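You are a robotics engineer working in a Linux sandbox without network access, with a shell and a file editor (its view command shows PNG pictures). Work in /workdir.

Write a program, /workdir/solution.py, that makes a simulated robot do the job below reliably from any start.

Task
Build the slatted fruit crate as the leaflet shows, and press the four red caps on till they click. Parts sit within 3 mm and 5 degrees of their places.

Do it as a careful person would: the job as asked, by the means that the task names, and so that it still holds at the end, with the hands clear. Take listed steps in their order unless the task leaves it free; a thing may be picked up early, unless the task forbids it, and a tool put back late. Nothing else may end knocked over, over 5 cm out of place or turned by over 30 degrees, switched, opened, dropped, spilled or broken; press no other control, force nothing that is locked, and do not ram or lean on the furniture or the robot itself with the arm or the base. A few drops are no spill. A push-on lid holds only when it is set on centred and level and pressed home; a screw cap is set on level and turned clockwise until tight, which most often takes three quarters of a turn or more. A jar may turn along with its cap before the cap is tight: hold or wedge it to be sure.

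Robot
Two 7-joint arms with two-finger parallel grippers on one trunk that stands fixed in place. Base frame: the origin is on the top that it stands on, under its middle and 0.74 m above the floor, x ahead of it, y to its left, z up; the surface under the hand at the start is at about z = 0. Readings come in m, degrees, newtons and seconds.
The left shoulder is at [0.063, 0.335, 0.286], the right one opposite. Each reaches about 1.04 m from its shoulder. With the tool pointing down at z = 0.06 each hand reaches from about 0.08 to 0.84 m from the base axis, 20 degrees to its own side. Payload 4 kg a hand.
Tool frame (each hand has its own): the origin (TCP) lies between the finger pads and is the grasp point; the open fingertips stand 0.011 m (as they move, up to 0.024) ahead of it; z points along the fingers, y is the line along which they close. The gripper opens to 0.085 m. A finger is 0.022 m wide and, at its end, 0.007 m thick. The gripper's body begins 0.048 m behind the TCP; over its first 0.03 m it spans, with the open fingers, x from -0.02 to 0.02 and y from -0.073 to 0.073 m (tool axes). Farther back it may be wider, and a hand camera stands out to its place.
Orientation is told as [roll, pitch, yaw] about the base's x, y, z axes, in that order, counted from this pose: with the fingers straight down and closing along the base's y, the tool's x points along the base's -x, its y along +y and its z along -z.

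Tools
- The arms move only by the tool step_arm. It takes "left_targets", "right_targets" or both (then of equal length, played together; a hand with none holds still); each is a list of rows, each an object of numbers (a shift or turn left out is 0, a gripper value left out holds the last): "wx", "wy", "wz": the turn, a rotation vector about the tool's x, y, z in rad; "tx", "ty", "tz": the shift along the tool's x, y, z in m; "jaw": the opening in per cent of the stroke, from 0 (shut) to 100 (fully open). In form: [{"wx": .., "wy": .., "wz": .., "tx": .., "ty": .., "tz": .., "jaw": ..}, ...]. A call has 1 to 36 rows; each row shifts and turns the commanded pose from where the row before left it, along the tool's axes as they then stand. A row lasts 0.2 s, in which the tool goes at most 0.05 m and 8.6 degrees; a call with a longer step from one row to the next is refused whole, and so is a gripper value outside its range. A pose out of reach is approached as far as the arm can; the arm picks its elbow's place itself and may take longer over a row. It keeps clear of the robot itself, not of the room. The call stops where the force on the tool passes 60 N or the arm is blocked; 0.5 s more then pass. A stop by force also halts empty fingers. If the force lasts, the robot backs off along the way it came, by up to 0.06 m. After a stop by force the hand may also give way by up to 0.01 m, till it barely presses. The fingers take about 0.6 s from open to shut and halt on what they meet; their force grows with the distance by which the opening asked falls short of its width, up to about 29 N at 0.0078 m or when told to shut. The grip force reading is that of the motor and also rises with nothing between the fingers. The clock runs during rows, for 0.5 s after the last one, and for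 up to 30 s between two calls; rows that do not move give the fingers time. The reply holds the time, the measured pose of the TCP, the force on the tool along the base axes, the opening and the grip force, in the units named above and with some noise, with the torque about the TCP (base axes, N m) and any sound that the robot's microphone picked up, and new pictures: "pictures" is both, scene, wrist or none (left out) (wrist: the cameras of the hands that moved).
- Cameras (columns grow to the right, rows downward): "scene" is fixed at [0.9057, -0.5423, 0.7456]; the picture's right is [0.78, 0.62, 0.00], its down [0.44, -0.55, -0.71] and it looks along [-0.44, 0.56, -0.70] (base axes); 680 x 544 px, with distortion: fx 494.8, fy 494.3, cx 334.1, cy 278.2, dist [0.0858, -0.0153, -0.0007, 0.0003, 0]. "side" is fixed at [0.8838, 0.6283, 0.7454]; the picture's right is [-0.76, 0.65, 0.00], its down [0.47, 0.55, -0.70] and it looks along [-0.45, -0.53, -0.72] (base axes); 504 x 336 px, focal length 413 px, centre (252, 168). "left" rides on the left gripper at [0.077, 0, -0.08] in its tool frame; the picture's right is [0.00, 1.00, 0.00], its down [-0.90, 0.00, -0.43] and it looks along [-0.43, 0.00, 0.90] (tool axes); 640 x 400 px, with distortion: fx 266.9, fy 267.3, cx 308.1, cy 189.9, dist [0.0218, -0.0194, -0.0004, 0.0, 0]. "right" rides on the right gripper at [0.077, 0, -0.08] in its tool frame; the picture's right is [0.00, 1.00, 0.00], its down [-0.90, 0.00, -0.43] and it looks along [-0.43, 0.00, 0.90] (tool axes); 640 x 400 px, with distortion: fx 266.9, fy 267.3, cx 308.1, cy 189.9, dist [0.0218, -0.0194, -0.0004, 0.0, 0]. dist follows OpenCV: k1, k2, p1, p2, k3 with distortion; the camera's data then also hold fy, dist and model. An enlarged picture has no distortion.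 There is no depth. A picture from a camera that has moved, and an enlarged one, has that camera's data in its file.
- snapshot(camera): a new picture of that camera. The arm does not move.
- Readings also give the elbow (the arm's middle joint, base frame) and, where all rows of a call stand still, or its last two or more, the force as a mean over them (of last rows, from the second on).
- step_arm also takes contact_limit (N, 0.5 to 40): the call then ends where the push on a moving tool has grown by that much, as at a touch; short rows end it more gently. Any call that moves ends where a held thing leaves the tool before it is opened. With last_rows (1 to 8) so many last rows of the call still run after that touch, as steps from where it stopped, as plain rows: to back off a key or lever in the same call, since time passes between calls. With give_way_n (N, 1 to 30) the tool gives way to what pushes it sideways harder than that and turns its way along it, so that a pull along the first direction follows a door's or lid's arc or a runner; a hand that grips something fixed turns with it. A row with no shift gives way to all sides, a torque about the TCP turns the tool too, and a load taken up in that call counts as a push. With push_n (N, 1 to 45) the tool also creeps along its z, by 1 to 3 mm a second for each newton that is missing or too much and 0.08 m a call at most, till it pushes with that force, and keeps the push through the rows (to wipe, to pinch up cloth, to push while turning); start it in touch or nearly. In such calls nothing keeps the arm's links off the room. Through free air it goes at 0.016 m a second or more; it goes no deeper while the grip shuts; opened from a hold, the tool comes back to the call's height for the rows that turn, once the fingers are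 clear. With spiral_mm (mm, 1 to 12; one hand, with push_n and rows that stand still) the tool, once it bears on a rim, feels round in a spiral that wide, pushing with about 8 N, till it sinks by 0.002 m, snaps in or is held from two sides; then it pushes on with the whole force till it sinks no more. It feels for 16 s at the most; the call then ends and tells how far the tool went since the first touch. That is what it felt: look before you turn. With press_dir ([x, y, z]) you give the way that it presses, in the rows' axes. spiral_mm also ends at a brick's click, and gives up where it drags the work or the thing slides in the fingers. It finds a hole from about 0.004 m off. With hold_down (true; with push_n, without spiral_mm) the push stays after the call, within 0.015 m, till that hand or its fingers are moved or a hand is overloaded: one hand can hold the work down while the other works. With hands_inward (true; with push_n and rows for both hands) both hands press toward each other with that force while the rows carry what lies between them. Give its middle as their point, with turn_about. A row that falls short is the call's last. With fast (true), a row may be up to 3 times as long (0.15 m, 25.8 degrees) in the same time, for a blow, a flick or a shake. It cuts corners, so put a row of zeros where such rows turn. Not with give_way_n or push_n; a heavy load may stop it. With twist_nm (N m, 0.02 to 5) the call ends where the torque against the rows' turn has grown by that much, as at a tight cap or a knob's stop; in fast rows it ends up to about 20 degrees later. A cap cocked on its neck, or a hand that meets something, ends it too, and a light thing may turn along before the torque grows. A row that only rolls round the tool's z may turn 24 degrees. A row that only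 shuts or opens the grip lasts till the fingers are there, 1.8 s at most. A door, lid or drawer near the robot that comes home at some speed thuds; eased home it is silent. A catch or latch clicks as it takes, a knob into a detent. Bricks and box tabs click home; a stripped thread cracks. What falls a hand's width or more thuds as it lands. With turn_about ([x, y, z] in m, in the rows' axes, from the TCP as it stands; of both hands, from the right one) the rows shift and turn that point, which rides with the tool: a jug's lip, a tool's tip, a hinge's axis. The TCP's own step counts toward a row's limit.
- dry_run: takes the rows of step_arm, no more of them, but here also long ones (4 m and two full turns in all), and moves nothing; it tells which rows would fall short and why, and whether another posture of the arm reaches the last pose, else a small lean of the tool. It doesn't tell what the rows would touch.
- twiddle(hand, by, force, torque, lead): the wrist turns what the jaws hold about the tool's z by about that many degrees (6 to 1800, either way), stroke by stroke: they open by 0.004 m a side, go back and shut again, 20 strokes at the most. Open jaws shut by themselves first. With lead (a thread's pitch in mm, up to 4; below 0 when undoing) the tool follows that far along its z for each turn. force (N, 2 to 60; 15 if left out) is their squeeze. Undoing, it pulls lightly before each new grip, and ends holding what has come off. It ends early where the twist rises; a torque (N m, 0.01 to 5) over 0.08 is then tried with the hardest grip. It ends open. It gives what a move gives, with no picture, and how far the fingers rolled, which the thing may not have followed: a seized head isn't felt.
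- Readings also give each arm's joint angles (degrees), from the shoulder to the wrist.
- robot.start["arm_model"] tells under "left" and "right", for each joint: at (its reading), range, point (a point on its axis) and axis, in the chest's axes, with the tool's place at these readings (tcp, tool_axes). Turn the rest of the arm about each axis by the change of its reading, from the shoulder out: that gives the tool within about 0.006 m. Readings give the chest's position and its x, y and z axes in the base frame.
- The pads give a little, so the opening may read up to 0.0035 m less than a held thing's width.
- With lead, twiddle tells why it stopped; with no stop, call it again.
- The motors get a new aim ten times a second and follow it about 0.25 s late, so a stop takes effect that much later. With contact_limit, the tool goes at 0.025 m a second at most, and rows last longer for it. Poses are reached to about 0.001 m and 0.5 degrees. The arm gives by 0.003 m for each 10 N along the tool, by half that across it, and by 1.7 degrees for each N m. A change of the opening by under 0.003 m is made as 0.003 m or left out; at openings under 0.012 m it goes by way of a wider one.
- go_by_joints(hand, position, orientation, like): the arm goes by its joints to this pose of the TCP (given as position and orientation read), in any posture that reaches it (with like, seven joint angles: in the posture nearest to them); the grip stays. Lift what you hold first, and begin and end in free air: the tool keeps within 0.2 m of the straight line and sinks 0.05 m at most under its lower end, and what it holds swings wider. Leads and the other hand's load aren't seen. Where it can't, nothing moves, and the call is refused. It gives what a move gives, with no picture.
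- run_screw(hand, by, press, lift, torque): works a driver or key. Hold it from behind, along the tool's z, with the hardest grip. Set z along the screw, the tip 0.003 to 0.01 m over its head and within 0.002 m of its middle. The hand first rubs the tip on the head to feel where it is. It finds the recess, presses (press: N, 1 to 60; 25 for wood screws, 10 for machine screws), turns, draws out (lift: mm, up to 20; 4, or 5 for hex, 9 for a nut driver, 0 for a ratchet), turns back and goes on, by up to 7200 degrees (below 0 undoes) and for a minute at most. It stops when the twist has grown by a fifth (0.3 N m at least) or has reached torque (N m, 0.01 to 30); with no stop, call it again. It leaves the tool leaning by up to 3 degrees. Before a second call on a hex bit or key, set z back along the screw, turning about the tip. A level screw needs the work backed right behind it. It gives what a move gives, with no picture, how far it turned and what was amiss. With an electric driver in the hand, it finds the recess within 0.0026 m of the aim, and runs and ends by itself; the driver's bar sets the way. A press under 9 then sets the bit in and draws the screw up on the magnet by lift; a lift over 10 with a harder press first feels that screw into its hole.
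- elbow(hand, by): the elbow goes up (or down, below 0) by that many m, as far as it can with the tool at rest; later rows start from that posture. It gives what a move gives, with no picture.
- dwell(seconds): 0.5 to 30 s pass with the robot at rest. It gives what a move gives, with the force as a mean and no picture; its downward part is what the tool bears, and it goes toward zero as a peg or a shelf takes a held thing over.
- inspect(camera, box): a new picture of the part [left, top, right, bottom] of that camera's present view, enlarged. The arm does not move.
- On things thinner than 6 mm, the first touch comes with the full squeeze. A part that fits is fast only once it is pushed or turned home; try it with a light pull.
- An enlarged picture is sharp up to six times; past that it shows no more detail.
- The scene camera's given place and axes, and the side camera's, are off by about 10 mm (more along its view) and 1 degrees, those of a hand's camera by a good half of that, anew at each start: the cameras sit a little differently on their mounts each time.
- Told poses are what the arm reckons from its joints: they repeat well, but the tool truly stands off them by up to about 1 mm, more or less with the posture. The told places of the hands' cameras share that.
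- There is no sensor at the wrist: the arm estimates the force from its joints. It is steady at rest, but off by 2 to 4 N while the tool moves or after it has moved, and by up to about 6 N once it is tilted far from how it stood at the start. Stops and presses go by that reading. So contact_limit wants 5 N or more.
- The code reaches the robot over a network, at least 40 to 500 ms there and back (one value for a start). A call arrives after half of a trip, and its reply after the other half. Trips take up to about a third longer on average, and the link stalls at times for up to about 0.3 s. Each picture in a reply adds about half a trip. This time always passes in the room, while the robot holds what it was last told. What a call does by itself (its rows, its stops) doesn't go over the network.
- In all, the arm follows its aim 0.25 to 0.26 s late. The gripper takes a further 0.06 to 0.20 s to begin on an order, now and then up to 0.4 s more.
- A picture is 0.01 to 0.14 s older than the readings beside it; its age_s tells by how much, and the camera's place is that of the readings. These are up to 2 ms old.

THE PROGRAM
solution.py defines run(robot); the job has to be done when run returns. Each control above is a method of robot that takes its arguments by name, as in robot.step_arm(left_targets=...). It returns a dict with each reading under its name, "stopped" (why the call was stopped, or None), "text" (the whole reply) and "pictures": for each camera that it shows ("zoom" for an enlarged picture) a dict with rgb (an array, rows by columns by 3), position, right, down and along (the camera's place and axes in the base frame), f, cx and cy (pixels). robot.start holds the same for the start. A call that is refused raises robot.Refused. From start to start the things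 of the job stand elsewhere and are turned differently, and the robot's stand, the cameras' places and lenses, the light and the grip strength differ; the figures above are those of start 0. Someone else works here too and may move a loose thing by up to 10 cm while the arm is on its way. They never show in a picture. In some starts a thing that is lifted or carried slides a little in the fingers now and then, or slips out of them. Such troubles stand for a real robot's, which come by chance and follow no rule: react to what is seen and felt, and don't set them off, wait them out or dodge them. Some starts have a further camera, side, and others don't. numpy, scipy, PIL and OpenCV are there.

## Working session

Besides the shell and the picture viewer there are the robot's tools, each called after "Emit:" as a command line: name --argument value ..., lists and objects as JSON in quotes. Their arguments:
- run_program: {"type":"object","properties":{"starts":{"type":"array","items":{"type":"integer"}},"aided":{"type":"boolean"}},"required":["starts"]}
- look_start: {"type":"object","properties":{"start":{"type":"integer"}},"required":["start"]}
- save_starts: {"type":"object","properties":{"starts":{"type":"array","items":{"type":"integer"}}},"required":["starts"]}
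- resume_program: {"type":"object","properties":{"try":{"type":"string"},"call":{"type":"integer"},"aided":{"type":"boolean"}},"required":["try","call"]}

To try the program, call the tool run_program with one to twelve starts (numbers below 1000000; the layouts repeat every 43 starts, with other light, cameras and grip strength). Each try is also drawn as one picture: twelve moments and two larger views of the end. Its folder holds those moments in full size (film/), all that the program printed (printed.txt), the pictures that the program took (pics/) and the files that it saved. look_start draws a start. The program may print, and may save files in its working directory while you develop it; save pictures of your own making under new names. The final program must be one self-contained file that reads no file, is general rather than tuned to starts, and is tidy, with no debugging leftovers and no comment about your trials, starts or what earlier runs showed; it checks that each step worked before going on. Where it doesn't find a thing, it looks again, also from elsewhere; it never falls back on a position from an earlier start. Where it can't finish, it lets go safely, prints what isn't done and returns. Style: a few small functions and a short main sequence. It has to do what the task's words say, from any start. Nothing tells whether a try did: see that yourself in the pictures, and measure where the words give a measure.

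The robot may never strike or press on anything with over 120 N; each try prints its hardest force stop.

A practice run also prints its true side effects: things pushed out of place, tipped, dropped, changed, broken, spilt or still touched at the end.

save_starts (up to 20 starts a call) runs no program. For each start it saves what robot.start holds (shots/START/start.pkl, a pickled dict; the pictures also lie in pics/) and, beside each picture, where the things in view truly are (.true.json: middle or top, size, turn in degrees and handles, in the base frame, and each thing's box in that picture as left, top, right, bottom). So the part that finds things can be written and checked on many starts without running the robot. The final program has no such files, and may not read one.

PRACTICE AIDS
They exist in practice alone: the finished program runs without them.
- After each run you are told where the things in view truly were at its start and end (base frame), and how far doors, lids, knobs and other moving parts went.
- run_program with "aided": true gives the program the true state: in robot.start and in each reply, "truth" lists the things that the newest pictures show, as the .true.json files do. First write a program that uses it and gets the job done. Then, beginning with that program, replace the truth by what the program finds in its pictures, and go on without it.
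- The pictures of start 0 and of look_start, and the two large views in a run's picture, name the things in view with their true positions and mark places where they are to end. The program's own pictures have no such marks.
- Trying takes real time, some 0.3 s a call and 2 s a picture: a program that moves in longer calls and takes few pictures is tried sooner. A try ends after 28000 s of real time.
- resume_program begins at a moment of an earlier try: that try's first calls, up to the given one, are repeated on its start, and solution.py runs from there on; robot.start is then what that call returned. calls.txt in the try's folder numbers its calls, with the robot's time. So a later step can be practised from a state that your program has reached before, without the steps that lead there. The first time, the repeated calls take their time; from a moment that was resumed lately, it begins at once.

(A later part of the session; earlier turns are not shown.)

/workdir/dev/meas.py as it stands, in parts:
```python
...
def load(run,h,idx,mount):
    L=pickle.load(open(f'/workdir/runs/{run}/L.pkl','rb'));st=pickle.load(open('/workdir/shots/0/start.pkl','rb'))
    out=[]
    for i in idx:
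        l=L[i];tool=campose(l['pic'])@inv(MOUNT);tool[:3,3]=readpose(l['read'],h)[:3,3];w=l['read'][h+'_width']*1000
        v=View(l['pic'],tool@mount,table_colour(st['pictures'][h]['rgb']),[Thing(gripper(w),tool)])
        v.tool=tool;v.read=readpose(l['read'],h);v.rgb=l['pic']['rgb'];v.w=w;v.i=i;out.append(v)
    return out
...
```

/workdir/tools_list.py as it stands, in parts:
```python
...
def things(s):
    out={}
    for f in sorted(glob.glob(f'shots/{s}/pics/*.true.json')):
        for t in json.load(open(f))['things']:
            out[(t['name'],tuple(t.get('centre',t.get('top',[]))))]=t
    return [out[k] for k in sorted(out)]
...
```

```bash
cd /workdir && cat src/30_vision.py && cat dev/meas.py && cat dev/base2.py && cat tools_list.py mont.py
```

```text
# ---------------------------------------------------------------- measuring in pictures

# Colours as log(red / green) and log(green / blue) against the table top, lit and shaded.
HUES = {"table": [(0, 0), (0.14, 0.06), (-0.03, 0.1)], "blue": [(-0.28, -0.3), (-0.4, -0.15)],
        "green": [(-0.5, 0.43)], "pale": [(0.13, 0.28), (0.2, 0.45), (0.25, 0.65)],
        "brown": [(0.36, 0.42), (0.45, 0.65), (0.55, 0.95)], "red": [(1.0, 0.1)]}
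COLOURS = list(HUES) + ["black"]


def table_colour(rgb):
    pixels = rgb[:240].reshape(-1, 3) + 4.0
    plain = (pixels.min(1) > 0.62 * pixels.max(1)) & (pixels.sum(1) > np.median(pixels.sum(1)))
    return np.median(pixels[plain], 0)


class View:
    """An undistorted picture, its camera's pose, a colour label per pixel and the hands in it."""

    def __init__(self, picture, place, white, hands):
        self.pose, self.hands = place, hands
        self.f, self.centre = picture["f"], np.array([picture["cx"], picture["cy"]]) - 0.3
        self.image = ((picture["rgb"] + 4.0) / white).astype(np.float32)
        self.size = np.array(self.image.shape[1::-1])
        smooth = cv2.GaussianBlur(self.image, (0, 0), 0.9)
        red, green, blue = np.log(smooth).transpose(2, 0, 1)
        off = [np.min([(red - green - a) ** 2 + 0.5 * (green - blue - b) ** 2 for a, b in hues], 0)
               for hues in HUES.values()]
        self.labels = np.argmin(off, 0).astype(np.uint8)
        self.labels[(smooth.max(2) < 0.4) & (self.labels == 0)] = COLOURS.index("black")

    @property
    def eye(self):
        return self.pose[:3, 3]

    def project(self, points):
        local = apply(inv(self.pose), points)
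        return self.f * local[..., :2] / np.maximum(local[..., 2:], 1) + self.centre

    def shows(self, points, others=()):
        pixels = self.project(points)
        seen = ((pixels > 3) & (pixels < self.size - 4)).all(-1)
        for thing in (*self.hands, *others):
            if seen.any():
                seen[seen] = ~thing.hides(self.eye, points[seen])
        return seen

    def label_at(self, pixels):
        u, v = np.moveaxis(np.clip(np.rint(pixels), 0, self.size - 1).astype(int), -1, 0)
        return self.labels[v, u]


def visible_edges(view, thing, others):
    """The thing's edge points that the view shows: place, way across the edge, and whether on the outline."""
    shape, turn = thing.shape, thing.pose[:3, :3]
    points, m, n = apply(thing.pose, shape.points), shape.edges[:, 1] @ turn.T, shape.edges[:, 2] @ turn.T
    ray = unit(view.eye - points)
    facing = (dot(m, ray) > 0.03).astype(int) + (dot(n, ray) > 0.03)
    keep = (facing == 1) | ((facing == 2) & (dot(m, n) < 0.5))
    keep[keep] = view.shows((points + 0.25 * (m + n))[keep], {thing, *others})
    points, m, n, ray, outline = points[keep], m[keep], n[keep], ray[keep], facing[keep] == 1
    across = unit(np.cross(np.cross(m, n), ray))
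    across *= np.where(dot(across, m + n) < 0, -1, 1)[:, None]
    core = points - shape.bevel * (m + n) / (1 + dot(m, n))[:, None]
    return core + shape.bevel * np.where(outline[:, None], across, unit(m + n)), across, outline


class Scan:
    """The colour steps that a view shows within some reach (mm) across a thing's edges."""

    def __init__(self, view, thing, others, reach):
        self.points, self.across, self.outline = visible_edges(view, thing, others)
        self.offsets = self.strength = np.zeros((0, 1))
        pixels = view.project(self.points)
        normal = unit((self.across @ view.pose[:3, :3])[:, :2])
        self.scale = dot(view.project(self.points + 0.1 * self.across) - pixels, normal) * 10
        if not len(pixels):
            return
        half = int(min(reach * np.median(self.scale), 90)) + 6
        line = pixels[:, None] + np.arange(-half, half + 1)[:, None] * normal[:, None]
        along = normal[:, None, ::-1] * (1, -1) * np.clip(0.3 * self.scale, 0.6, 3)[:, None, None]
        profile = np.mean([cv2.remap(view.image, (line + k * along).astype(np.float32), None, cv2.INTER_LINEAR,
                                     borderMode=cv2.BORDER_REPLICATE) for k in range(-2, 3)], 0)
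        slope = norm(ndimage.gaussian_filter1d(profile, 1.2, 1, order=1), axis=2)
        before, here, after = slope[:, 2:-4], slope[:, 3:-3], slope[:, 4:-2]
        contrast = (here / (norm(profile[:, 3:-3], axis=2) + 0.15)) ** 2
        own = (view.label_at(line) == COLOURS.index(thing.shape.colour)).astype(float)
        inner, outer = own[:, :-6], own[:, 6:]
        fitting = np.where(self.outline[:, None], inner * (1 - 0.6 * outer), 0.4 * np.maximum(inner, outer))
        strength = ((here > before) & (here >= after)) * contrast / (contrast + 0.02 ** 2) * (0.04 + fitting)
        between = np.clip(0.5 * (before - after) / np.minimum(before - 2 * here + after, -1e-9), -1, 1)
        offsets = (np.arange(3 - half, half - 2) + between) / self.scale[:, None]
        best = np.argsort(-strength, axis=1)[:, :5]
        self.offsets, self.strength = (np.take_along_axis(a, best, 1) for a in (offsets, strength))

    def levers(self, about):
        """How far each edge point moves across its edge for a shift and turn in the given axes."""
        across = self.across @ about[:3, :3]
        return np.c_[across, np.radians(np.cross(apply(inv(about), self.points), across))]

    def match(self, moved, spread):
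        """For each edge point, the offset of the likeliest step and its weight."""
        spread = np.hypot(spread, 0.7 / self.scale)
        weights = self.strength * np.exp(-0.5 * ((self.offsets - moved[:, None]) / spread[:, None]) ** 2)
        best = np.arange(len(weights)), weights.argmax(1)
        return self.offsets[best], weights[best], spread


def solve(scans, levers, off, doubt, spreads):
    """The change of some unknowns, which are off their expected values, that lays the edges on the steps."""
    change, prior = np.zeros(len(doubt)), 1 / np.square(doubt)
    for spread in spreads:
        normal, pull = np.diag(prior), -prior * off
        for scan, lever in zip(scans, levers):
            offset, weight, width = scan.match(lever @ change, spread)
            weighted = lever.T * weight / width ** 2
            normal, pull = normal + weighted @ lever, pull + weighted @ offset
        change = np.linalg.solve(normal, pull)
    return change


def narrowing(reach):
    """Rounds of ever narrower spreads, from the reach down to a fraction of a millimetre."""
    rounds = 2 if reach <= 2 else 3 if reach <= 5 else 4
    return np.geomspace(reach / 2, 0.15, 4 * rounds).reshape(rounds, 4)


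def fit(thing, views, others=(), reach=4, doubt=(5, 5, 5, 5, 5, 5), axes=None):
    """Moves the thing onto its edges; doubt is how unsure its shift and turn are in the given axes."""
    start = about = pose(thing.at) if axes is None else axes
    for spreads in narrowing(reach):
        scans = [Scan(view, thing, others, 2 * spreads[0]) for view in views]
        change = solve(scans, [s.levers(about) for s in scans], twist(inv(start) @ about), doubt, spreads)
        step = about @ pose(change[:3], change[3:]) @ inv(about)
        thing.pose, about = step @ thing.pose, step @ about
    return agreement(thing, views, others)


def agreement(thing, views, others=(), spread=0.5):
    """The share of the thing's visible outline that the views show where it is expected."""
    found = []
    for view in views:
        scan = Scan(view, thing, others, 2 * spread)
        found += list(scan.match(np.zeros(len(scan.points)), spread)[1][scan.outline] > 0.12)
    return sum(found) / (len(found) + 2)


import pickle,sys,time
for f in('10_geometry','20_shapes','25_models','30_vision'): exec(open(f'/workdir/src/{f}.py').read())
sys.path.insert(0,'/workdir')
from mont import mont
np.set_printoptions(precision=2,suppress=True,linewidth=200)
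MOUNT=pose((77,0,-80),(0,-25.47,0))@turned(z=90)
def campose(pic):
    T=np.eye(4);T[:3,:3]=Rotation.from_matrix(np.array([pic['right'],pic['down'],pic['along']]).T).as_matrix();T[:3,3]=1000*np.array(pic['position']);return T
def readpose(r,h):
    T=np.eye(4);T[:3,:3]=Rotation.from_euler('xyz',r[h+'_orientation'],degrees=True).as_matrix()@np.diag([-1.,1,-1]);T[:3,3]=1000*np.array(r[h+'_position']);return T
def tip(w): return np.sqrt(57.5**2-(w/2-5.7)**2)-33
def gripper(w):
    y,t=w/2,tip(w)
    return Shape('hand','black',mirrored('y',box(24,(y-.5,y+8),(t-38,t+1)),box(18,(y+7,y+15),(t-45,t-8)),box(40,(y+1,y+15),(t-70,t-37)),box(28,(y,y+33),(t-70,t-41)),box(40,146,(-90,-52))),step=50)
def load(run,h,idx,mount):
    L=pickle.load(open(f'/workdir/runs/{run}/L.pkl','rb'));st=pickle.load(open('/workdir/shots/0/start.pkl','rb'))
    out=[]
    for i in idx:
        l=L[i];tool=campose(l['pic'])@inv(MOUNT);tool[:3,3]=readpose(l['read'],h)[:3,3];w=l['read'][h+'_width']*1000
        v=View(l['pic'],tool@mount,table_colour(st['pictures'][h]['rgb']),[Thing(gripper(w),tool)])
        v.tool=tool;v.read=readpose(l['read'],h);v.rgb=l['pic']['rgb'];v.w=w;v.i=i;out.append(v)
    return out
def overlay(v,things,s=2,others=()):
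    im=cv2.resize(np.ascontiguousarray(v.rgb[...,::-1]),None,fx=s,fy=s,interpolation=cv2.INTER_CUBIC)
    for t in things:
        sc=Scan(v,t,[*things,*others],1)
        if not len(sc.points): continue
        ok=sc.match(np.zeros(len(sc.points)),.5)[1]>.12
        for p,o in zip(v.project(sc.points),ok): cv2.circle(im,tuple(np.rint(((p+.5)*s-.5)*16).astype(int)),14,(0,255,0) if o else (255,0,255),-1,cv2.LINE_AA,4)
    return im
def faces(things,views,others=(),spreads=(1.5,1,.7,.5,.35,.25,.2),sym='xy',vd=(.3,.3,.3,.05,.05,.05)):
    "offsets of each face plane, with free thing poses and per-view slack"
    keys={};scans=[];raw=[]
    for ti,t in enumerate(things):
      for vi,v in enumerate(views):
        sc=Scan(v,t,[*things,*others],2*spreads[0])
        if not len(sc.points): continue
        loc=apply(inv(t.pose),sc.points);ac=sc.across@t.pose[:3,:3]
        from scipy.spatial import cKDTree
        e=t.shape.edges[cKDTree(t.shape.points).query(loc)[1]];ent=[]
        for r,(p,m,n) in enumerate(e):
            for q in((m,n) if m@n<.5 else (m,)):
                a=np.argmax(abs(q))
                if abs(q[a])<.9999 or (not t.shape.name.startswith('post') and len(t.shape.boxes)==4 and t.shape.colour=='red' and a<2): k=('r',round(np.hypot(*p[:2]),1),1);sg=1
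                else:
                    f=np.sign(p[a]) if 'xyz'[a] in sym else 1
                    sg=q[a]*f;k=('xyz'[a],round(p[a]*f,2),int(sg))
                ent.append((r,keys.setdefault(k,len(keys)),ac[r]@q*sg))
        scans.append(sc);raw.append((ti,vi,ent))
    K=len(keys);N=K+6*len(things)+6*len(views);lev=[]
    for sc,(ti,vi,ent) in zip(scans,raw):
        J=np.zeros((len(sc.points),N))
        for r,k,x in ent: J[r,k]+=x
        J[:,K+6*ti:K+6*ti+6]=sc.levers(things[ti].pose);o=K+6*len(things)+6*vi;J[:,o:o+6]=-sc.levers(views[vi].pose);lev.append(J)
    ch=solve(scans,lev,np.zeros(N),np.r_[np.ones(K)*1,np.ones(6*len(things))*.5,np.tile(vd,len(views))],np.repeat(spreads,2))
    W=sum((J[:,:K]**2).T@sc.match(J@ch,.25)[1] for sc,J in zip(scans,lev))
    print('  '.join(f"{k[0]}{k[1]}{'+' if k[2]>0 else '-'}>{k[1]+ch[i]:.2f}({W[i]:.0f})" for k,i in sorted(keys.items()) if W[i]>.5))
def calib(fr,views,mount,reach=12):
    for spreads in [*narrowing(reach),*narrowing(2)]:
        spreads=np.maximum(spreads,.3)
        for v in views: v.pose=v.tool@mount
        scans=[Scan(v,fr,(),2*spreads[0]) for v in views];ab=pose(fr.at)
        lev=[np.c_[s.levers(ab),-s.levers(v.pose)] for s,v in zip(scans,views)]
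        ch=solve(scans,lev,np.zeros(12),np.r_[[9,9,9,3,3,5],[6,6,6,1,1,1]],spreads)
        fr.pose=ab@pose(ch[:3],ch[3:6])@inv(ab)@fr.pose;mount=mount@pose(ch[6:9],ch[9:])
    for v in views: v.pose=v.tool@mount
    return mount
FR=Shape('frame','brown',mirrored('xy',*socket(115,87,34,16.6,(0,20)),box((106,124),(78,96),(0,4)),box(196,(75.7,100),(0,20)),box(196,(62,76),(0,12)),box(16.6,(62,76),(12,20)),box((41.7,58.3),(62,76),(12,20)),box((91.7,98),(62,76),(12,20)),box((102,128),140,(0,20))),step=4)
def pads(w): return Shape('pads','black',mirrored('y',box(22,(w/2,w/2+7.5),(tip(w)-37.5,tip(w)))),step=1.5,bevel=0.5)
import numpy as np, cv2, pickle, time
from scipy.spatial.transform import Rotation
np.set_printoptions(precision=2,suppress=True,linewidth=200)
def pose(at=(0,0,0),turn=(0,0,0)):
    T=np.eye(4);T[:3,:3]=Rotation.from_rotvec(np.array(turn,float),degrees=True).as_matrix();T[:3,3]=at;return T
def turn_of(T): return Rotation.from_matrix(T[:3,:3]).as_rotvec(degrees=True)
inv=np.linalg.inv
DOWN=pose(turn=(180,0,0))
MOUNT=pose((77,0,-80),(0,-25.47,0))@pose(turn=(0,0,90))
def down(at,yaw,lean=(0,0)): return pose(at,(*lean,0))@pose(turn=(0,0,yaw))@DOWN
def coords(T):
    z=-T[:3,2]; ax=np.cross([0,0,1],z); s=np.linalg.norm(ax)
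    lean=ax/max(s,1e-9)*np.degrees(np.arctan2(s,z[2]))
    x=pose(turn=-lean)[:3,:3]@T[:3,0]
    return np.r_[T[:3,3],(np.degrees(np.arctan2(x[1],x[0]))+165)%360-165,lean[:2]]
def campose(pic):
    T=np.eye(4);T[:3,:3]=Rotation.from_matrix(np.array([pic['right'],pic['down'],pic['along']]).T).as_matrix();T[:3,3]=1000*np.array(pic['position']);return T
def readpose(r,h):
    T=np.eye(4);T[:3,:3]=Rotation.from_euler('xyz',r[h+'_orientation'],degrees=True).as_matrix()@np.diag([-1.,1,-1]);T[:3,3]=1000*np.array(r[h+'_position']);return T
class Ex:
    def __init__(s,robot): s.r=robot;s.last=robot.start;s.L=[]
    def tool(s,h): return readpose(s.last,h)
    def rows(s,way,step=45):
        out=[]
        for A,B in zip(way,way[1:]):
            a,b=coords(A),coords(B);n=int(max(1,np.ceil(np.linalg.norm((b-a)[:3])/step),np.ceil((abs(b[3]-a[3])+np.linalg.norm((b-a)[4:]))/8)))
            P=[down(c[:3],c[3],c[4:]) for c in np.linspace(a,b,n+1)]
            for p,q in zip(P,P[1:]):
                d=inv(p)@q;out.append(dict(zip(('wx','wy','wz','tx','ty','tz'),map(float,[*np.radians(turn_of(d)),*d[:3,3]/1000]))))
        return out
    def play(s,h,rows,**kw):
        for i in range(0,len(rows),36):
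            s.last=s.r.step_arm(**{h+'_targets':rows[i:i+36]},**kw)
            extra=[l for l in s.last['text'].split('\n') if not l.startswith(('left','right','chest','t:'))]
            if s.last['stopped'] or extra: print('stopped',s.last['stopped'],extra)
            if s.last['stopped']: break
    def go(s,h,*way,step=45,**kw): s.play(h,s.rows([s.tool(h),*way],step),**kw)
    def jaw(s,h,mm): s.play(h,[{'jaw':mm/0.85}])
    def keep(s,tag,cam,r):
        pic=list(r['pictures'].values())[0]
        s.L.append(dict(tag=tag,cam=cam,pic=pic,truth=r.get('truth'),read={k:v for k,v in s.last.items() if k not in('pictures','truth','text')}))
    def aim(s,h,target,dist,yaw,lean=(0,0),up=12):
        T=down((0,0,0),yaw,lean);C=T@MOUNT;a=np.radians(up)
        T[:3,3]=np.array(target)-C[:3,:3]@[0,-np.sin(a),np.cos(a)]*dist-C[:3,3]
        s.go(h,T);s.last=s.r.dwell(seconds=0.5)
        e=coords(s.tool(h))-coords(T)
        if abs(e).max()>2.5: print('off',e,s.last[h+'_joint angles'])
    def zoom(s,h,c,rad,tag=''):
        k=s.r.start['pictures'][h]
        C=s.tool(h)@MOUNT if h in('left','right') else campose(k)
        q=(inv(C)@[*c,1])[:3];H,W=k['rgb'].shape[:2]
        u,v=k['cx']+k['f']*q[0]/q[2],k['cy']+k['f']*q[1]/q[2]; hh=min(max(k['f']*rad/q[2],H/12),H/2); ww=hh*W/H
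        u=np.clip(u,ww,W-ww);v=np.clip(v,hh,H-hh)
        r=s.r.inspect(camera=h,box=[int(u-ww),int(v-hh),int(u+ww),int(v+hh)]);s.keep(tag,h,r);return r
import json,glob,sys,pickle
def things(s):
    out={}
    for f in sorted(glob.glob(f'shots/{s}/pics/*.true.json')):
        for t in json.load(open(f))['things']:
            out[(t['name'],tuple(t.get('centre',t.get('top',[]))))]=t
    return [out[k] for k in sorted(out)]
if __name__=='__main__':
  for s in map(int,sys.argv[1:]):
    print('---',s)
    for t in things(s):
        print({k:v for k,v in t.items() if k!='box'}.values().__repr__()[12:])
import sys,cv2,numpy as np
def mont(ims,cols,out,scale=1):
    h=max(i.shape[0] for i in ims);w=max(i.shape[1] for i in ims)
    rows=(len(ims)+cols-1)//cols
    M=np.zeros((rows*h,cols*w,3),np.uint8)
    for k,i in enumerate(ims):
        M[k//cols*h:k//cols*h+i.shape[0],k%cols*w:k%cols*w+i.shape[1]]=i
    if scale!=1: M=cv2.resize(M,None,fx=scale,fy=scale,interpolation=cv2.INTER_CUBIC if scale>1 else cv2.INTER_AREA)
    cv2.imwrite(out,M)
if __name__=='__main__':
    out,cols,scale=sys.argv[1],int(sys.argv[2]),float(sys.argv[3])
    ims=[]
    for f in sys.argv[4:]:
        i=cv2.imread(f); cv2.putText(i,f[-28:],(3,14),0,0.45,(0,255,255),1); ims.append(i)
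    mont(ims,cols,out,scale)
```

```bash
cd /workdir && ls shots/0 shots/0/pics && python3 mont.py v/a.png 3 1 shots/{0,1,3,7,8,13}/pics/*scene.png && python3 tools_list.py 0 3 && ls v | head -50
```

```text
shots/0:
pics
start.pkl

shots/0/pics:
000_left.json
000_left.png
000_left.true.json
000_right.json
000_right.png
000_right.true.json
000_scene.json
000_scene.png
000_scene.true.json
000_side.json
000_side.png
000_side.true.json
--- 0
['corner post', [0.505, 0.288, 0.06], [0.026, 0.026, 0.104], -84.0, 0, [0.008, 0.112]])
['corner post', [0.546, 0.391, 0.052], [0.026, 0.026, 0.104], -179.0, 0, [0.0, 0.104]])
['corner post', [0.599, 0.409, 0.052], [0.026, 0.026, 0.104], -133.0, 0, [0.0, 0.104]])
['corner post', [0.631, 0.211, 0.021], [0.026, 0.026, 0.104], -5.0, 90, [0.008, 0.034]])
['crate bottom frame', [0.461, 0.019, 0.01], [0.264, 0.208, 0.02], 100.0, 0, [0.0, 0.02]])
['floor slat', [0.573, -0.356, 0.02], [0.032, 0.15, 0.008], 90.0, 0, [0.016, 0.024]])
['floor slat', [0.573, -0.302, 0.02], [0.032, 0.15, 0.008], 90.0, 0, [0.016, 0.024]])
['floor slat', [0.573, -0.248, 0.02], [0.032, 0.15, 0.008], 90.0, 0, [0.016, 0.024]])
['floor slat', [0.573, -0.194, 0.02], [0.032, 0.15, 0.008], 90.0, 0, [0.016, 0.024]])
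['green end slat', [0.39, 0.28, 0.028], [0.158, 0.006, 0.04], 90.0, 0, [0.008, 0.048]])
['green end slat', [0.425, 0.28, 0.028], [0.158, 0.006, 0.04], 90.0, 0, [0.008, 0.048]])
['green end slat', [0.46, 0.28, 0.028], [0.158, 0.006, 0.04], 90.0, 0, [0.008, 0.048]])
['long side slat', [0.355, -0.275, 0.028], [0.214, 0.006, 0.04], 90.0, 0, [0.008, 0.048]])
['long side slat', [0.39, -0.275, 0.028], [0.214, 0.006, 0.04], 90.0, 0, [0.008, 0.048]])
['long side slat', [0.425, -0.275, 0.028], [0.214, 0.006, 0.04], 90.0, 0, [0.008, 0.048]])
['long side slat', [0.46, -0.275, 0.028], [0.214, 0.006, 0.04], 90.0, 0, [0.008, 0.048]])
--- 3
['corner post', [0.476, 0.216, 0.053], [0.026, 0.026, 0.104], 123.0, 41, [0.002, 0.105]])
['corner post', [0.579, 0.308, 0.052], [0.026, 0.026, 0.104], -88.0, 0, [0.0, 0.104]])
['corner post', [0.6, 0.106, 0.06], [0.026, 0.026, 0.104], -76.0, 0, [0.008, 0.112]])
['corner post', [0.623, 0.318, 0.052], [0.026, 0.026, 0.104], -179.0, 0, [0.0, 0.104]])
['crate bottom frame', [0.495, -0.084, 0.01], [0.264, 0.208, 0.02], -85.0, 0, [0.0, 0.02]])
['floor slat', [0.568, -0.447, 0.02], [0.032, 0.15, 0.008], 88.0, 0, [0.016, 0.024]])
['floor slat', [0.57, -0.393, 0.02], [0.032, 0.15, 0.008], 88.0, 0, [0.016, 0.024]])
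['floor slat', [0.572, -0.339, 0.02], [0.032, 0.15, 0.008], 88.0, 0, [0.016, 0.024]])
['floor slat', [0.574, -0.286, 0.02], [0.032, 0.15, 0.008], 88.0, 0, [0.016, 0.024]])
['green end slat', [0.39, 0.18, 0.028], [0.158, 0.006, 0.04], 90.0, 0, [0.008, 0.048]])
['green end slat', [0.425, 0.18, 0.028], [0.158, 0.006, 0.04], 90.0, 0, [0.008, 0.048]])
['green end slat', [0.459, 0.18, 0.028], [0.158, 0.006, 0.04], 90.0, 5, [0.008, 0.048]])
['long side slat', [0.353, -0.359, 0.028], [0.214, 0.006, 0.04], 88.0, 0, [0.008, 0.048]])
['long side slat', [0.388, -0.36, 0.028], [0.214, 0.006, 0.04], 88.0, 0, [0.008, 0.048]])
['long side slat', [0.423, -0.361, 0.028], [0.214, 0.006, 0.04], 88.0, 0, [0.008, 0.048]])
['long side slat', [0.458, -0.362, 0.028], [0.214, 0.006, 0.04], 88.0, 0, [0.008, 0.048]])
a.png
b.png
```

View /workdir/v/a.png

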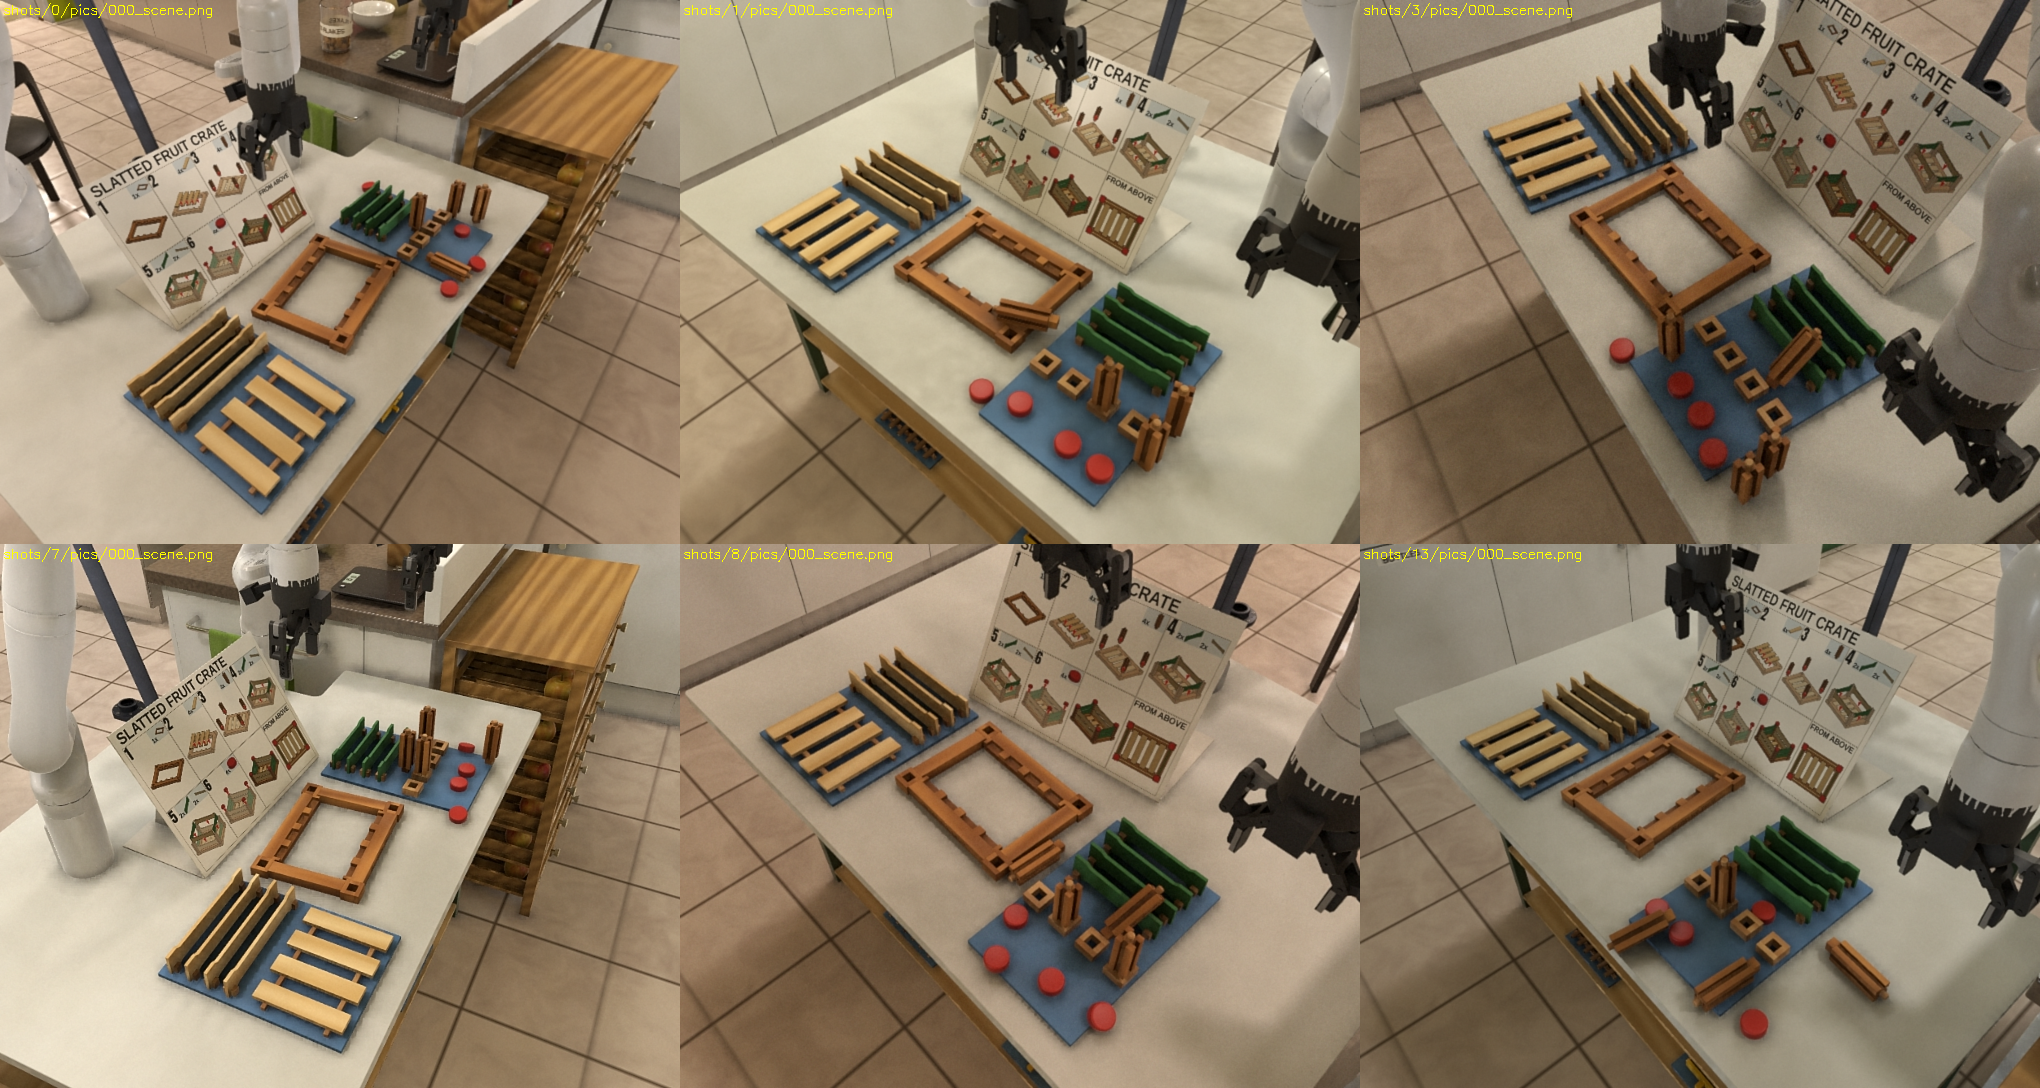

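```bash
cd /workdir && df -h . | tail -1; du -sh runs/*; ls runs/006_start0 runs/006_start0/pics | head -30; head -8 runs/006_start0/calls.txt; cat runs/006_start0/pics/$(ls runs/006_start0/pics | grep -v true | grep json | sed -n 9p); python3 - <<'E'
import pickle
s=pickle.load(open('shots/0/start.pkl','rb'))
print(s.keys()); print({k:(v if k!='rgb' else v.shape) for k,v in s['pictures']['scene'].items()})
print(s['arm_model']['left'])
E
```

```text
/dev/vda        252G  1.8G   80G   3% /
19M	runs/003_start1
95M	runs/004_start0
62M	runs/005_start0
62M	runs/006_start0
6.0M	runs/007_start0
6.1M	runs/008_start0
runs/006_start0:
L.pkl
calls.txt
film
film.png
pics
printed.txt
solution.py

runs/006_start0/pics:
000_left.json
000_left.png
000_right.json
000_right.png
000_scene.json
000_scene.png
000_side.json
000_side.png
003_zoom.json
003_zoom.png
005_zoom.json
005_zoom.png
006_zoom.json
006_zoom.png
013_zoom.json
013_zoom.png
017_zoom.json
017_zoom.png
021_zoom.json
021_zoom.png
1 5.4 s step_arm
2 5.5 s inspect
3 8.0 s step_arm
4 8.1 s inspect
5 8.3 s inspect
6 10.6 s step_arm
7 15.8 s step_arm
8 18.6 s step_arm
{"position": [0.4715, 0.0761, 0.2636], "right": [0.9847, -0.1746, 0.0014], "down": [-0.1584, -0.8904, 0.4269], "along": [-0.0732, -0.4206, -0.9043], "f": 249.6, "cx": 304.1, "cy": 186.3, "age_s": 0.039}dict_keys(['stopped', 'text', 't', 'left_position', 'left_orientation', 'left_ft_force', 'left_moment', 'left_width', 'left_gripper_force', 'left_joint angles', 'left_elbow', 'right_position', 'right_orientation', 'right_ft_force', 'right_moment', 'right_width', 'right_gripper_force', 'right_joint angles', 'right_elbow', 'chest position', 'chest axes', 'pictures', 'arm_model'])
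{'position': array([ 0.9057, -0.5423,  0.7456]), 'right': array([0.7834, 0.6215, 0.    ]), 'down': array([ 0.4359, -0.5494, -0.7129]), 'along': array([-0.4431,  0.5584, -0.7013]), 'f': 494.8, 'cx': 334.1, 'cy': 278.2, 'fy': 494.3, 'dist': array([ 0.0858, -0.0153, -0.0007,  0.0003,  0.    ]), 'model': 'radial', 'age_s': 0.09, 'rgb': (544, 680, 3)}
{'at': [32.28, 12.84, 64.87, 96.09, -11.84, 78.53, -145.61], 'range': [[-175.0, 175.0], [-126.0, 126.0], [-175.0, 175.0], [2.0, 145.0], [-175.0, 175.0], [-117.0, 117.0], [-175.0, 175.0]], 'point': [[0.06, 0.33, -0.1283], [0.0629, 0.3345, 0.0], [0.1058, 0.315, 0.2052], [0.1486, 0.2847, 0.409], [0.3205, 0.3949, 0.3666], [0.4063, 0.4534, 0.3457], [0.4067, 0.4534, 0.1783]], 'axis': [[0.0, 0.0, -1.0], [0.534, 0.8455, 0.0], [0.1879, -0.1186, 0.975], [-0.5195, 0.8304, 0.2012], [0.8089, 0.5538, -0.1972], [-0.5649, 0.8251, -0.0001], [0.0014, 0.0009, -1.0]], 'slides': [False, False, False, False, False, False, False], 'tcp': [0.4069, 0.4535, 0.0362], 'tool_axes': [[-1.0, -0.0001, -0.0014], [-0.0001, 1.0, 0.0009], [0.0014, 0.0009, -1.0]]}
```

```bash
cd /workdir && python3 - <<'E'
from tools_list import things
import numpy as np, pickle
for s in range(30):
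    T=things(s); st=pickle.load(open(f'shots/{s}/start.pkl','rb'))
    ch=np.array(st['chest position']); ax=np.array(st['chest axes'])
    sh={h:1000*(ch+np.array(st['arm_model'][h]['point'][1])@ax) for h in('left','right')}
    f=[t for t in T if 'frame' in t['name']][0]; v=list(f.values()); c=1000*np.array(v[1]); a=np.radians(v[3])
    R=np.array([[np.cos(a),-np.sin(a)],[np.sin(a),np.cos(a)]])
    d=lambda h,pts:sorted(int(np.linalg.norm(c[:2]+R@p-sh[h][:2])) for p in pts)
    so=[(115,87),(-115,87),(115,-87),(-115,-87)]
    posts=[1000*np.array(list(t.values())[1]) for t in T if 'post' in t['name']]
    print(s,c[:2],v[3],sh['left'].round(),'sockL',d('left',so)[2:],'greenL',d('left',[(115,0),(-115,0)])[1],'longR',d('right',[(0,87),(0,-87)])[1],'postsL',max(int(np.linalg.norm(p[:2]-sh['left'][:2])) for p in posts),'postsR',sorted(int(np.linalg.norm(p[:2]-sh['right'][:2])) for p in posts))
E
```

```text
0 [461.  19.] 100.0 [ 63. 335. 286.] sockL [554, 651] greenL 598 longR 607 postsL 581 postsR [762, 786, 870, 915]
1 [443.  10.] 91.0 [ 62. 335. 286.] sockL [531, 642] greenL 582 longR 579 postsL 504 postsR [630, 794, 847, 883]
2 [466. -52.] -4.0 [ 64. 333. 286.] sockL [605, 700] greenL 649 longR 551 postsL 600 postsR [728, 732, 756, 786]
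3 [495. -84.] -85.0 [ 63. 335. 286.] sockL [647, 745] greenL 692 longR 580 postsL 583 postsR [689, 695, 825, 861]
4 [ 502. -139.] 92.0 [ 57. 334. 286.] sockL [693, 793] greenL 740 longR 564 postsL 595 postsR [639, 674, 745, 832]
5 [555.   6.] 19.0 [ 62. 335. 286.] sockL [610, 733] greenL 669 longR 628 postsL 529 postsR [722, 787, 867, 868]
6 [470. -69.] 89.0 [ 62. 335. 286.] sockL [607, 716] greenL 658 longR 558 postsL 607 postsR [671, 677, 713, 787]
7 [446. -97.] 94.0 [ 57. 334. 286.] sockL [633, 724] greenL 674 longR 528 postsL 596 postsR [659, 678, 739, 833]
8 [498. -46.] 88.0 [ 62. 335. 286.] sockL [601, 719] greenL 657 longR 593 postsL 538 postsR [648, 748, 759, 826]
9 [464.  72.] 86.0 [ 59. 335. 286.] sockL [523, 617] greenL 548 longR 629 postsL 532 postsR [783, 800, 823, 845]
10 [516. -79.] 86.0 [ 63. 334. 286.] sockL [633, 753] greenL 690 longR 597 postsL 612 postsR [682, 724, 826, 889]
11 [500. -40.] 90.0 [ 56. 334. 286.] sockL [605, 721] greenL 660 longR 600 postsL 619 postsR [712, 749, 765, 930]
12 [541.  29.] -172.0 [ 58. 335. 286.] sockL [618, 715] greenL 663 longR 645 postsL 618 postsR [754, 767, 882, 901]
13 [444. -76.] -175.0 [ 62. 335. 286.] sockL [581, 701] greenL 638 longR 508 postsL 620 postsR [715, 780, 841, 851]
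14 [ 511. -158.] 89.0 [ 58. 335. 286.] sockL [707, 812] greenL 756 longR 567 postsL 654 postsR [649, 685, 802, 854]
15 [429.  10.] 90.0 [ 61. 335. 286.] sockL [522, 632] greenL 573 longR 568 postsL 593 postsR [711, 785, 803, 825]
16 [562. -58.] -13.0 [ 65. 328. 286.] sockL [708, 770] greenL 735 longR 631 postsL 534 postsR [665, 732, 749, 852]
17 [ 513. -150.] 92.0 [ 59. 335. 286.] sockL [708, 808] greenL 755 longR 571 postsL 574 postsR [558, 683, 718, 740]
18 [535.   2.] -3.0 [ 63. 334. 286.] sockL [642, 720] greenL 677 longR 637 postsL 585 postsR [678, 813, 825, 978]
19 [487. -29.] 84.0 [ 63. 334. 286.] sockL [582, 696] greenL 630 longR 588 postsL 617 postsR [700, 786, 867, 927]
20 [ 488. -129.] 87.0 [ 63. 335. 286.] sockL [663, 771] greenL 714 longR 552 postsL 551 postsR [642, 718, 748, 755]
21 [448. -88.] -80.0 [ 56. 334. 286.] sockL [639, 719] greenL 675 longR 539 postsL 619 postsR [672, 680, 802, 858]
22 [532.  51.] -18.0 [ 60. 335. 286.] sockL [652, 685] greenL 663 longR 680 postsL 628 postsR [766, 875, 976, 1045]
23 [523.  42.] -168.0 [ 61. 335. 286.] sockL [586, 690] greenL 634 longR 637 postsL 678 postsR [703, 804, 836, 875]
24 [547. -47.] 92.0 [ 56. 333. 286.] sockL [644, 762] greenL 700 longR 640 postsL 553 postsR [639, 749, 880, 889]
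25 [546.  18.] 0.0 [ 60. 335. 286.] sockL [644, 724] greenL 679 longR 651 postsL 533 postsR [671, 808, 883, 941]
26 [489. -38.] 91.0 [ 60. 335. 286.] sockL [598, 711] greenL 651 longR 592 postsL 654 postsR [732, 778, 851, 932]
27 [510.  56.] -180.0 [ 60. 335. 286.] sockL [596, 673] greenL 630 longR 652 postsL 533 postsR [717, 728, 820, 983]
28 [523. -37.] 87.0 [ 61. 335. 286.] sockL [613, 732] greenL 666 longR 620 postsL 621 postsR [713, 749, 860, 874]
29 [476.  30.] 91.0 [ 60. 335. 286.] sockL [536, 656] greenL 592 longR 618 postsL 684 postsR [712, 758, 892, 913]
```

```bash
cd /workdir && python3 - <<'E'
import numpy as np, pickle
for s in range(0,30,2):
    st=pickle.load(open(f'shots/{s}/start.pkl','rb')); print(s,st['left_position'],st['right_position'],list(st['pictures']))
E
python3 mont.py v/a.png 3 1 shots/{14,17,4,16,22,29}/pics/*scene.png
```

```text
0 [0.407, 0.4535, 0.322] [0.3765, -0.0066, 0.2892] ['scene', 'right', 'left', 'side']
2 [0.3998, 0.4217, 0.3429] [0.372, -0.0544, 0.3339] ['scene', 'right', 'left', 'side']
4 [0.4044, 0.219, 0.339] [0.446, -0.1118, 0.2489] ['scene', 'right', 'left', 'side']
6 [0.503, 0.4488, 0.2578] [0.3738, -0.0343, 0.2834] ['scene', 'right', 'left', 'side']
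8 [0.5316, 0.4081, 0.3119] [0.376, -0.0044, 0.3301] ['scene', 'right', 'left', 'side']
10 [0.5199, 0.3506, 0.2817] [0.4453, -0.1123, 0.2954] ['scene', 'right', 'left', 'side']
12 [0.455, 0.5987, 0.278] [0.3744, 0.0314, 0.3267] ['scene', 'right', 'left', 'side']
14 [0.4891, 0.2368, 0.2828] [0.5042, -0.205, 0.2491] ['scene', 'right', 'left', 'side']
16 [0.364, 0.2813, 0.3491] [0.3759, -0.0145, 0.3195] ['scene', 'right', 'left', 'side']
18 [0.3889, 0.4625, 0.3268] [0.3744, -0.0348, 0.2723] ['scene', 'right', 'left', 'side']
20 [0.5079, 0.3606, 0.2923] [0.4435, -0.1212, 0.2827] ['scene', 'right', 'left', 'side']
22 [0.3694, 0.5067, 0.3514] [0.373, 0.0486, 0.2728] ['scene', 'right', 'left', 'side']
24 [0.4341, 0.3268, 0.2516] [0.375, -0.0246, 0.2939] ['scene', 'right', 'left', 'side']
26 [0.4425, 0.4447, 0.3474] [0.3762, 0.0031, 0.2898] ['scene', 'right', 'left', 'side']
28 [0.4905, 0.4117, 0.3012] [0.3741, -0.0414, 0.3449] ['scene', 'right', 'left', 'side']
```

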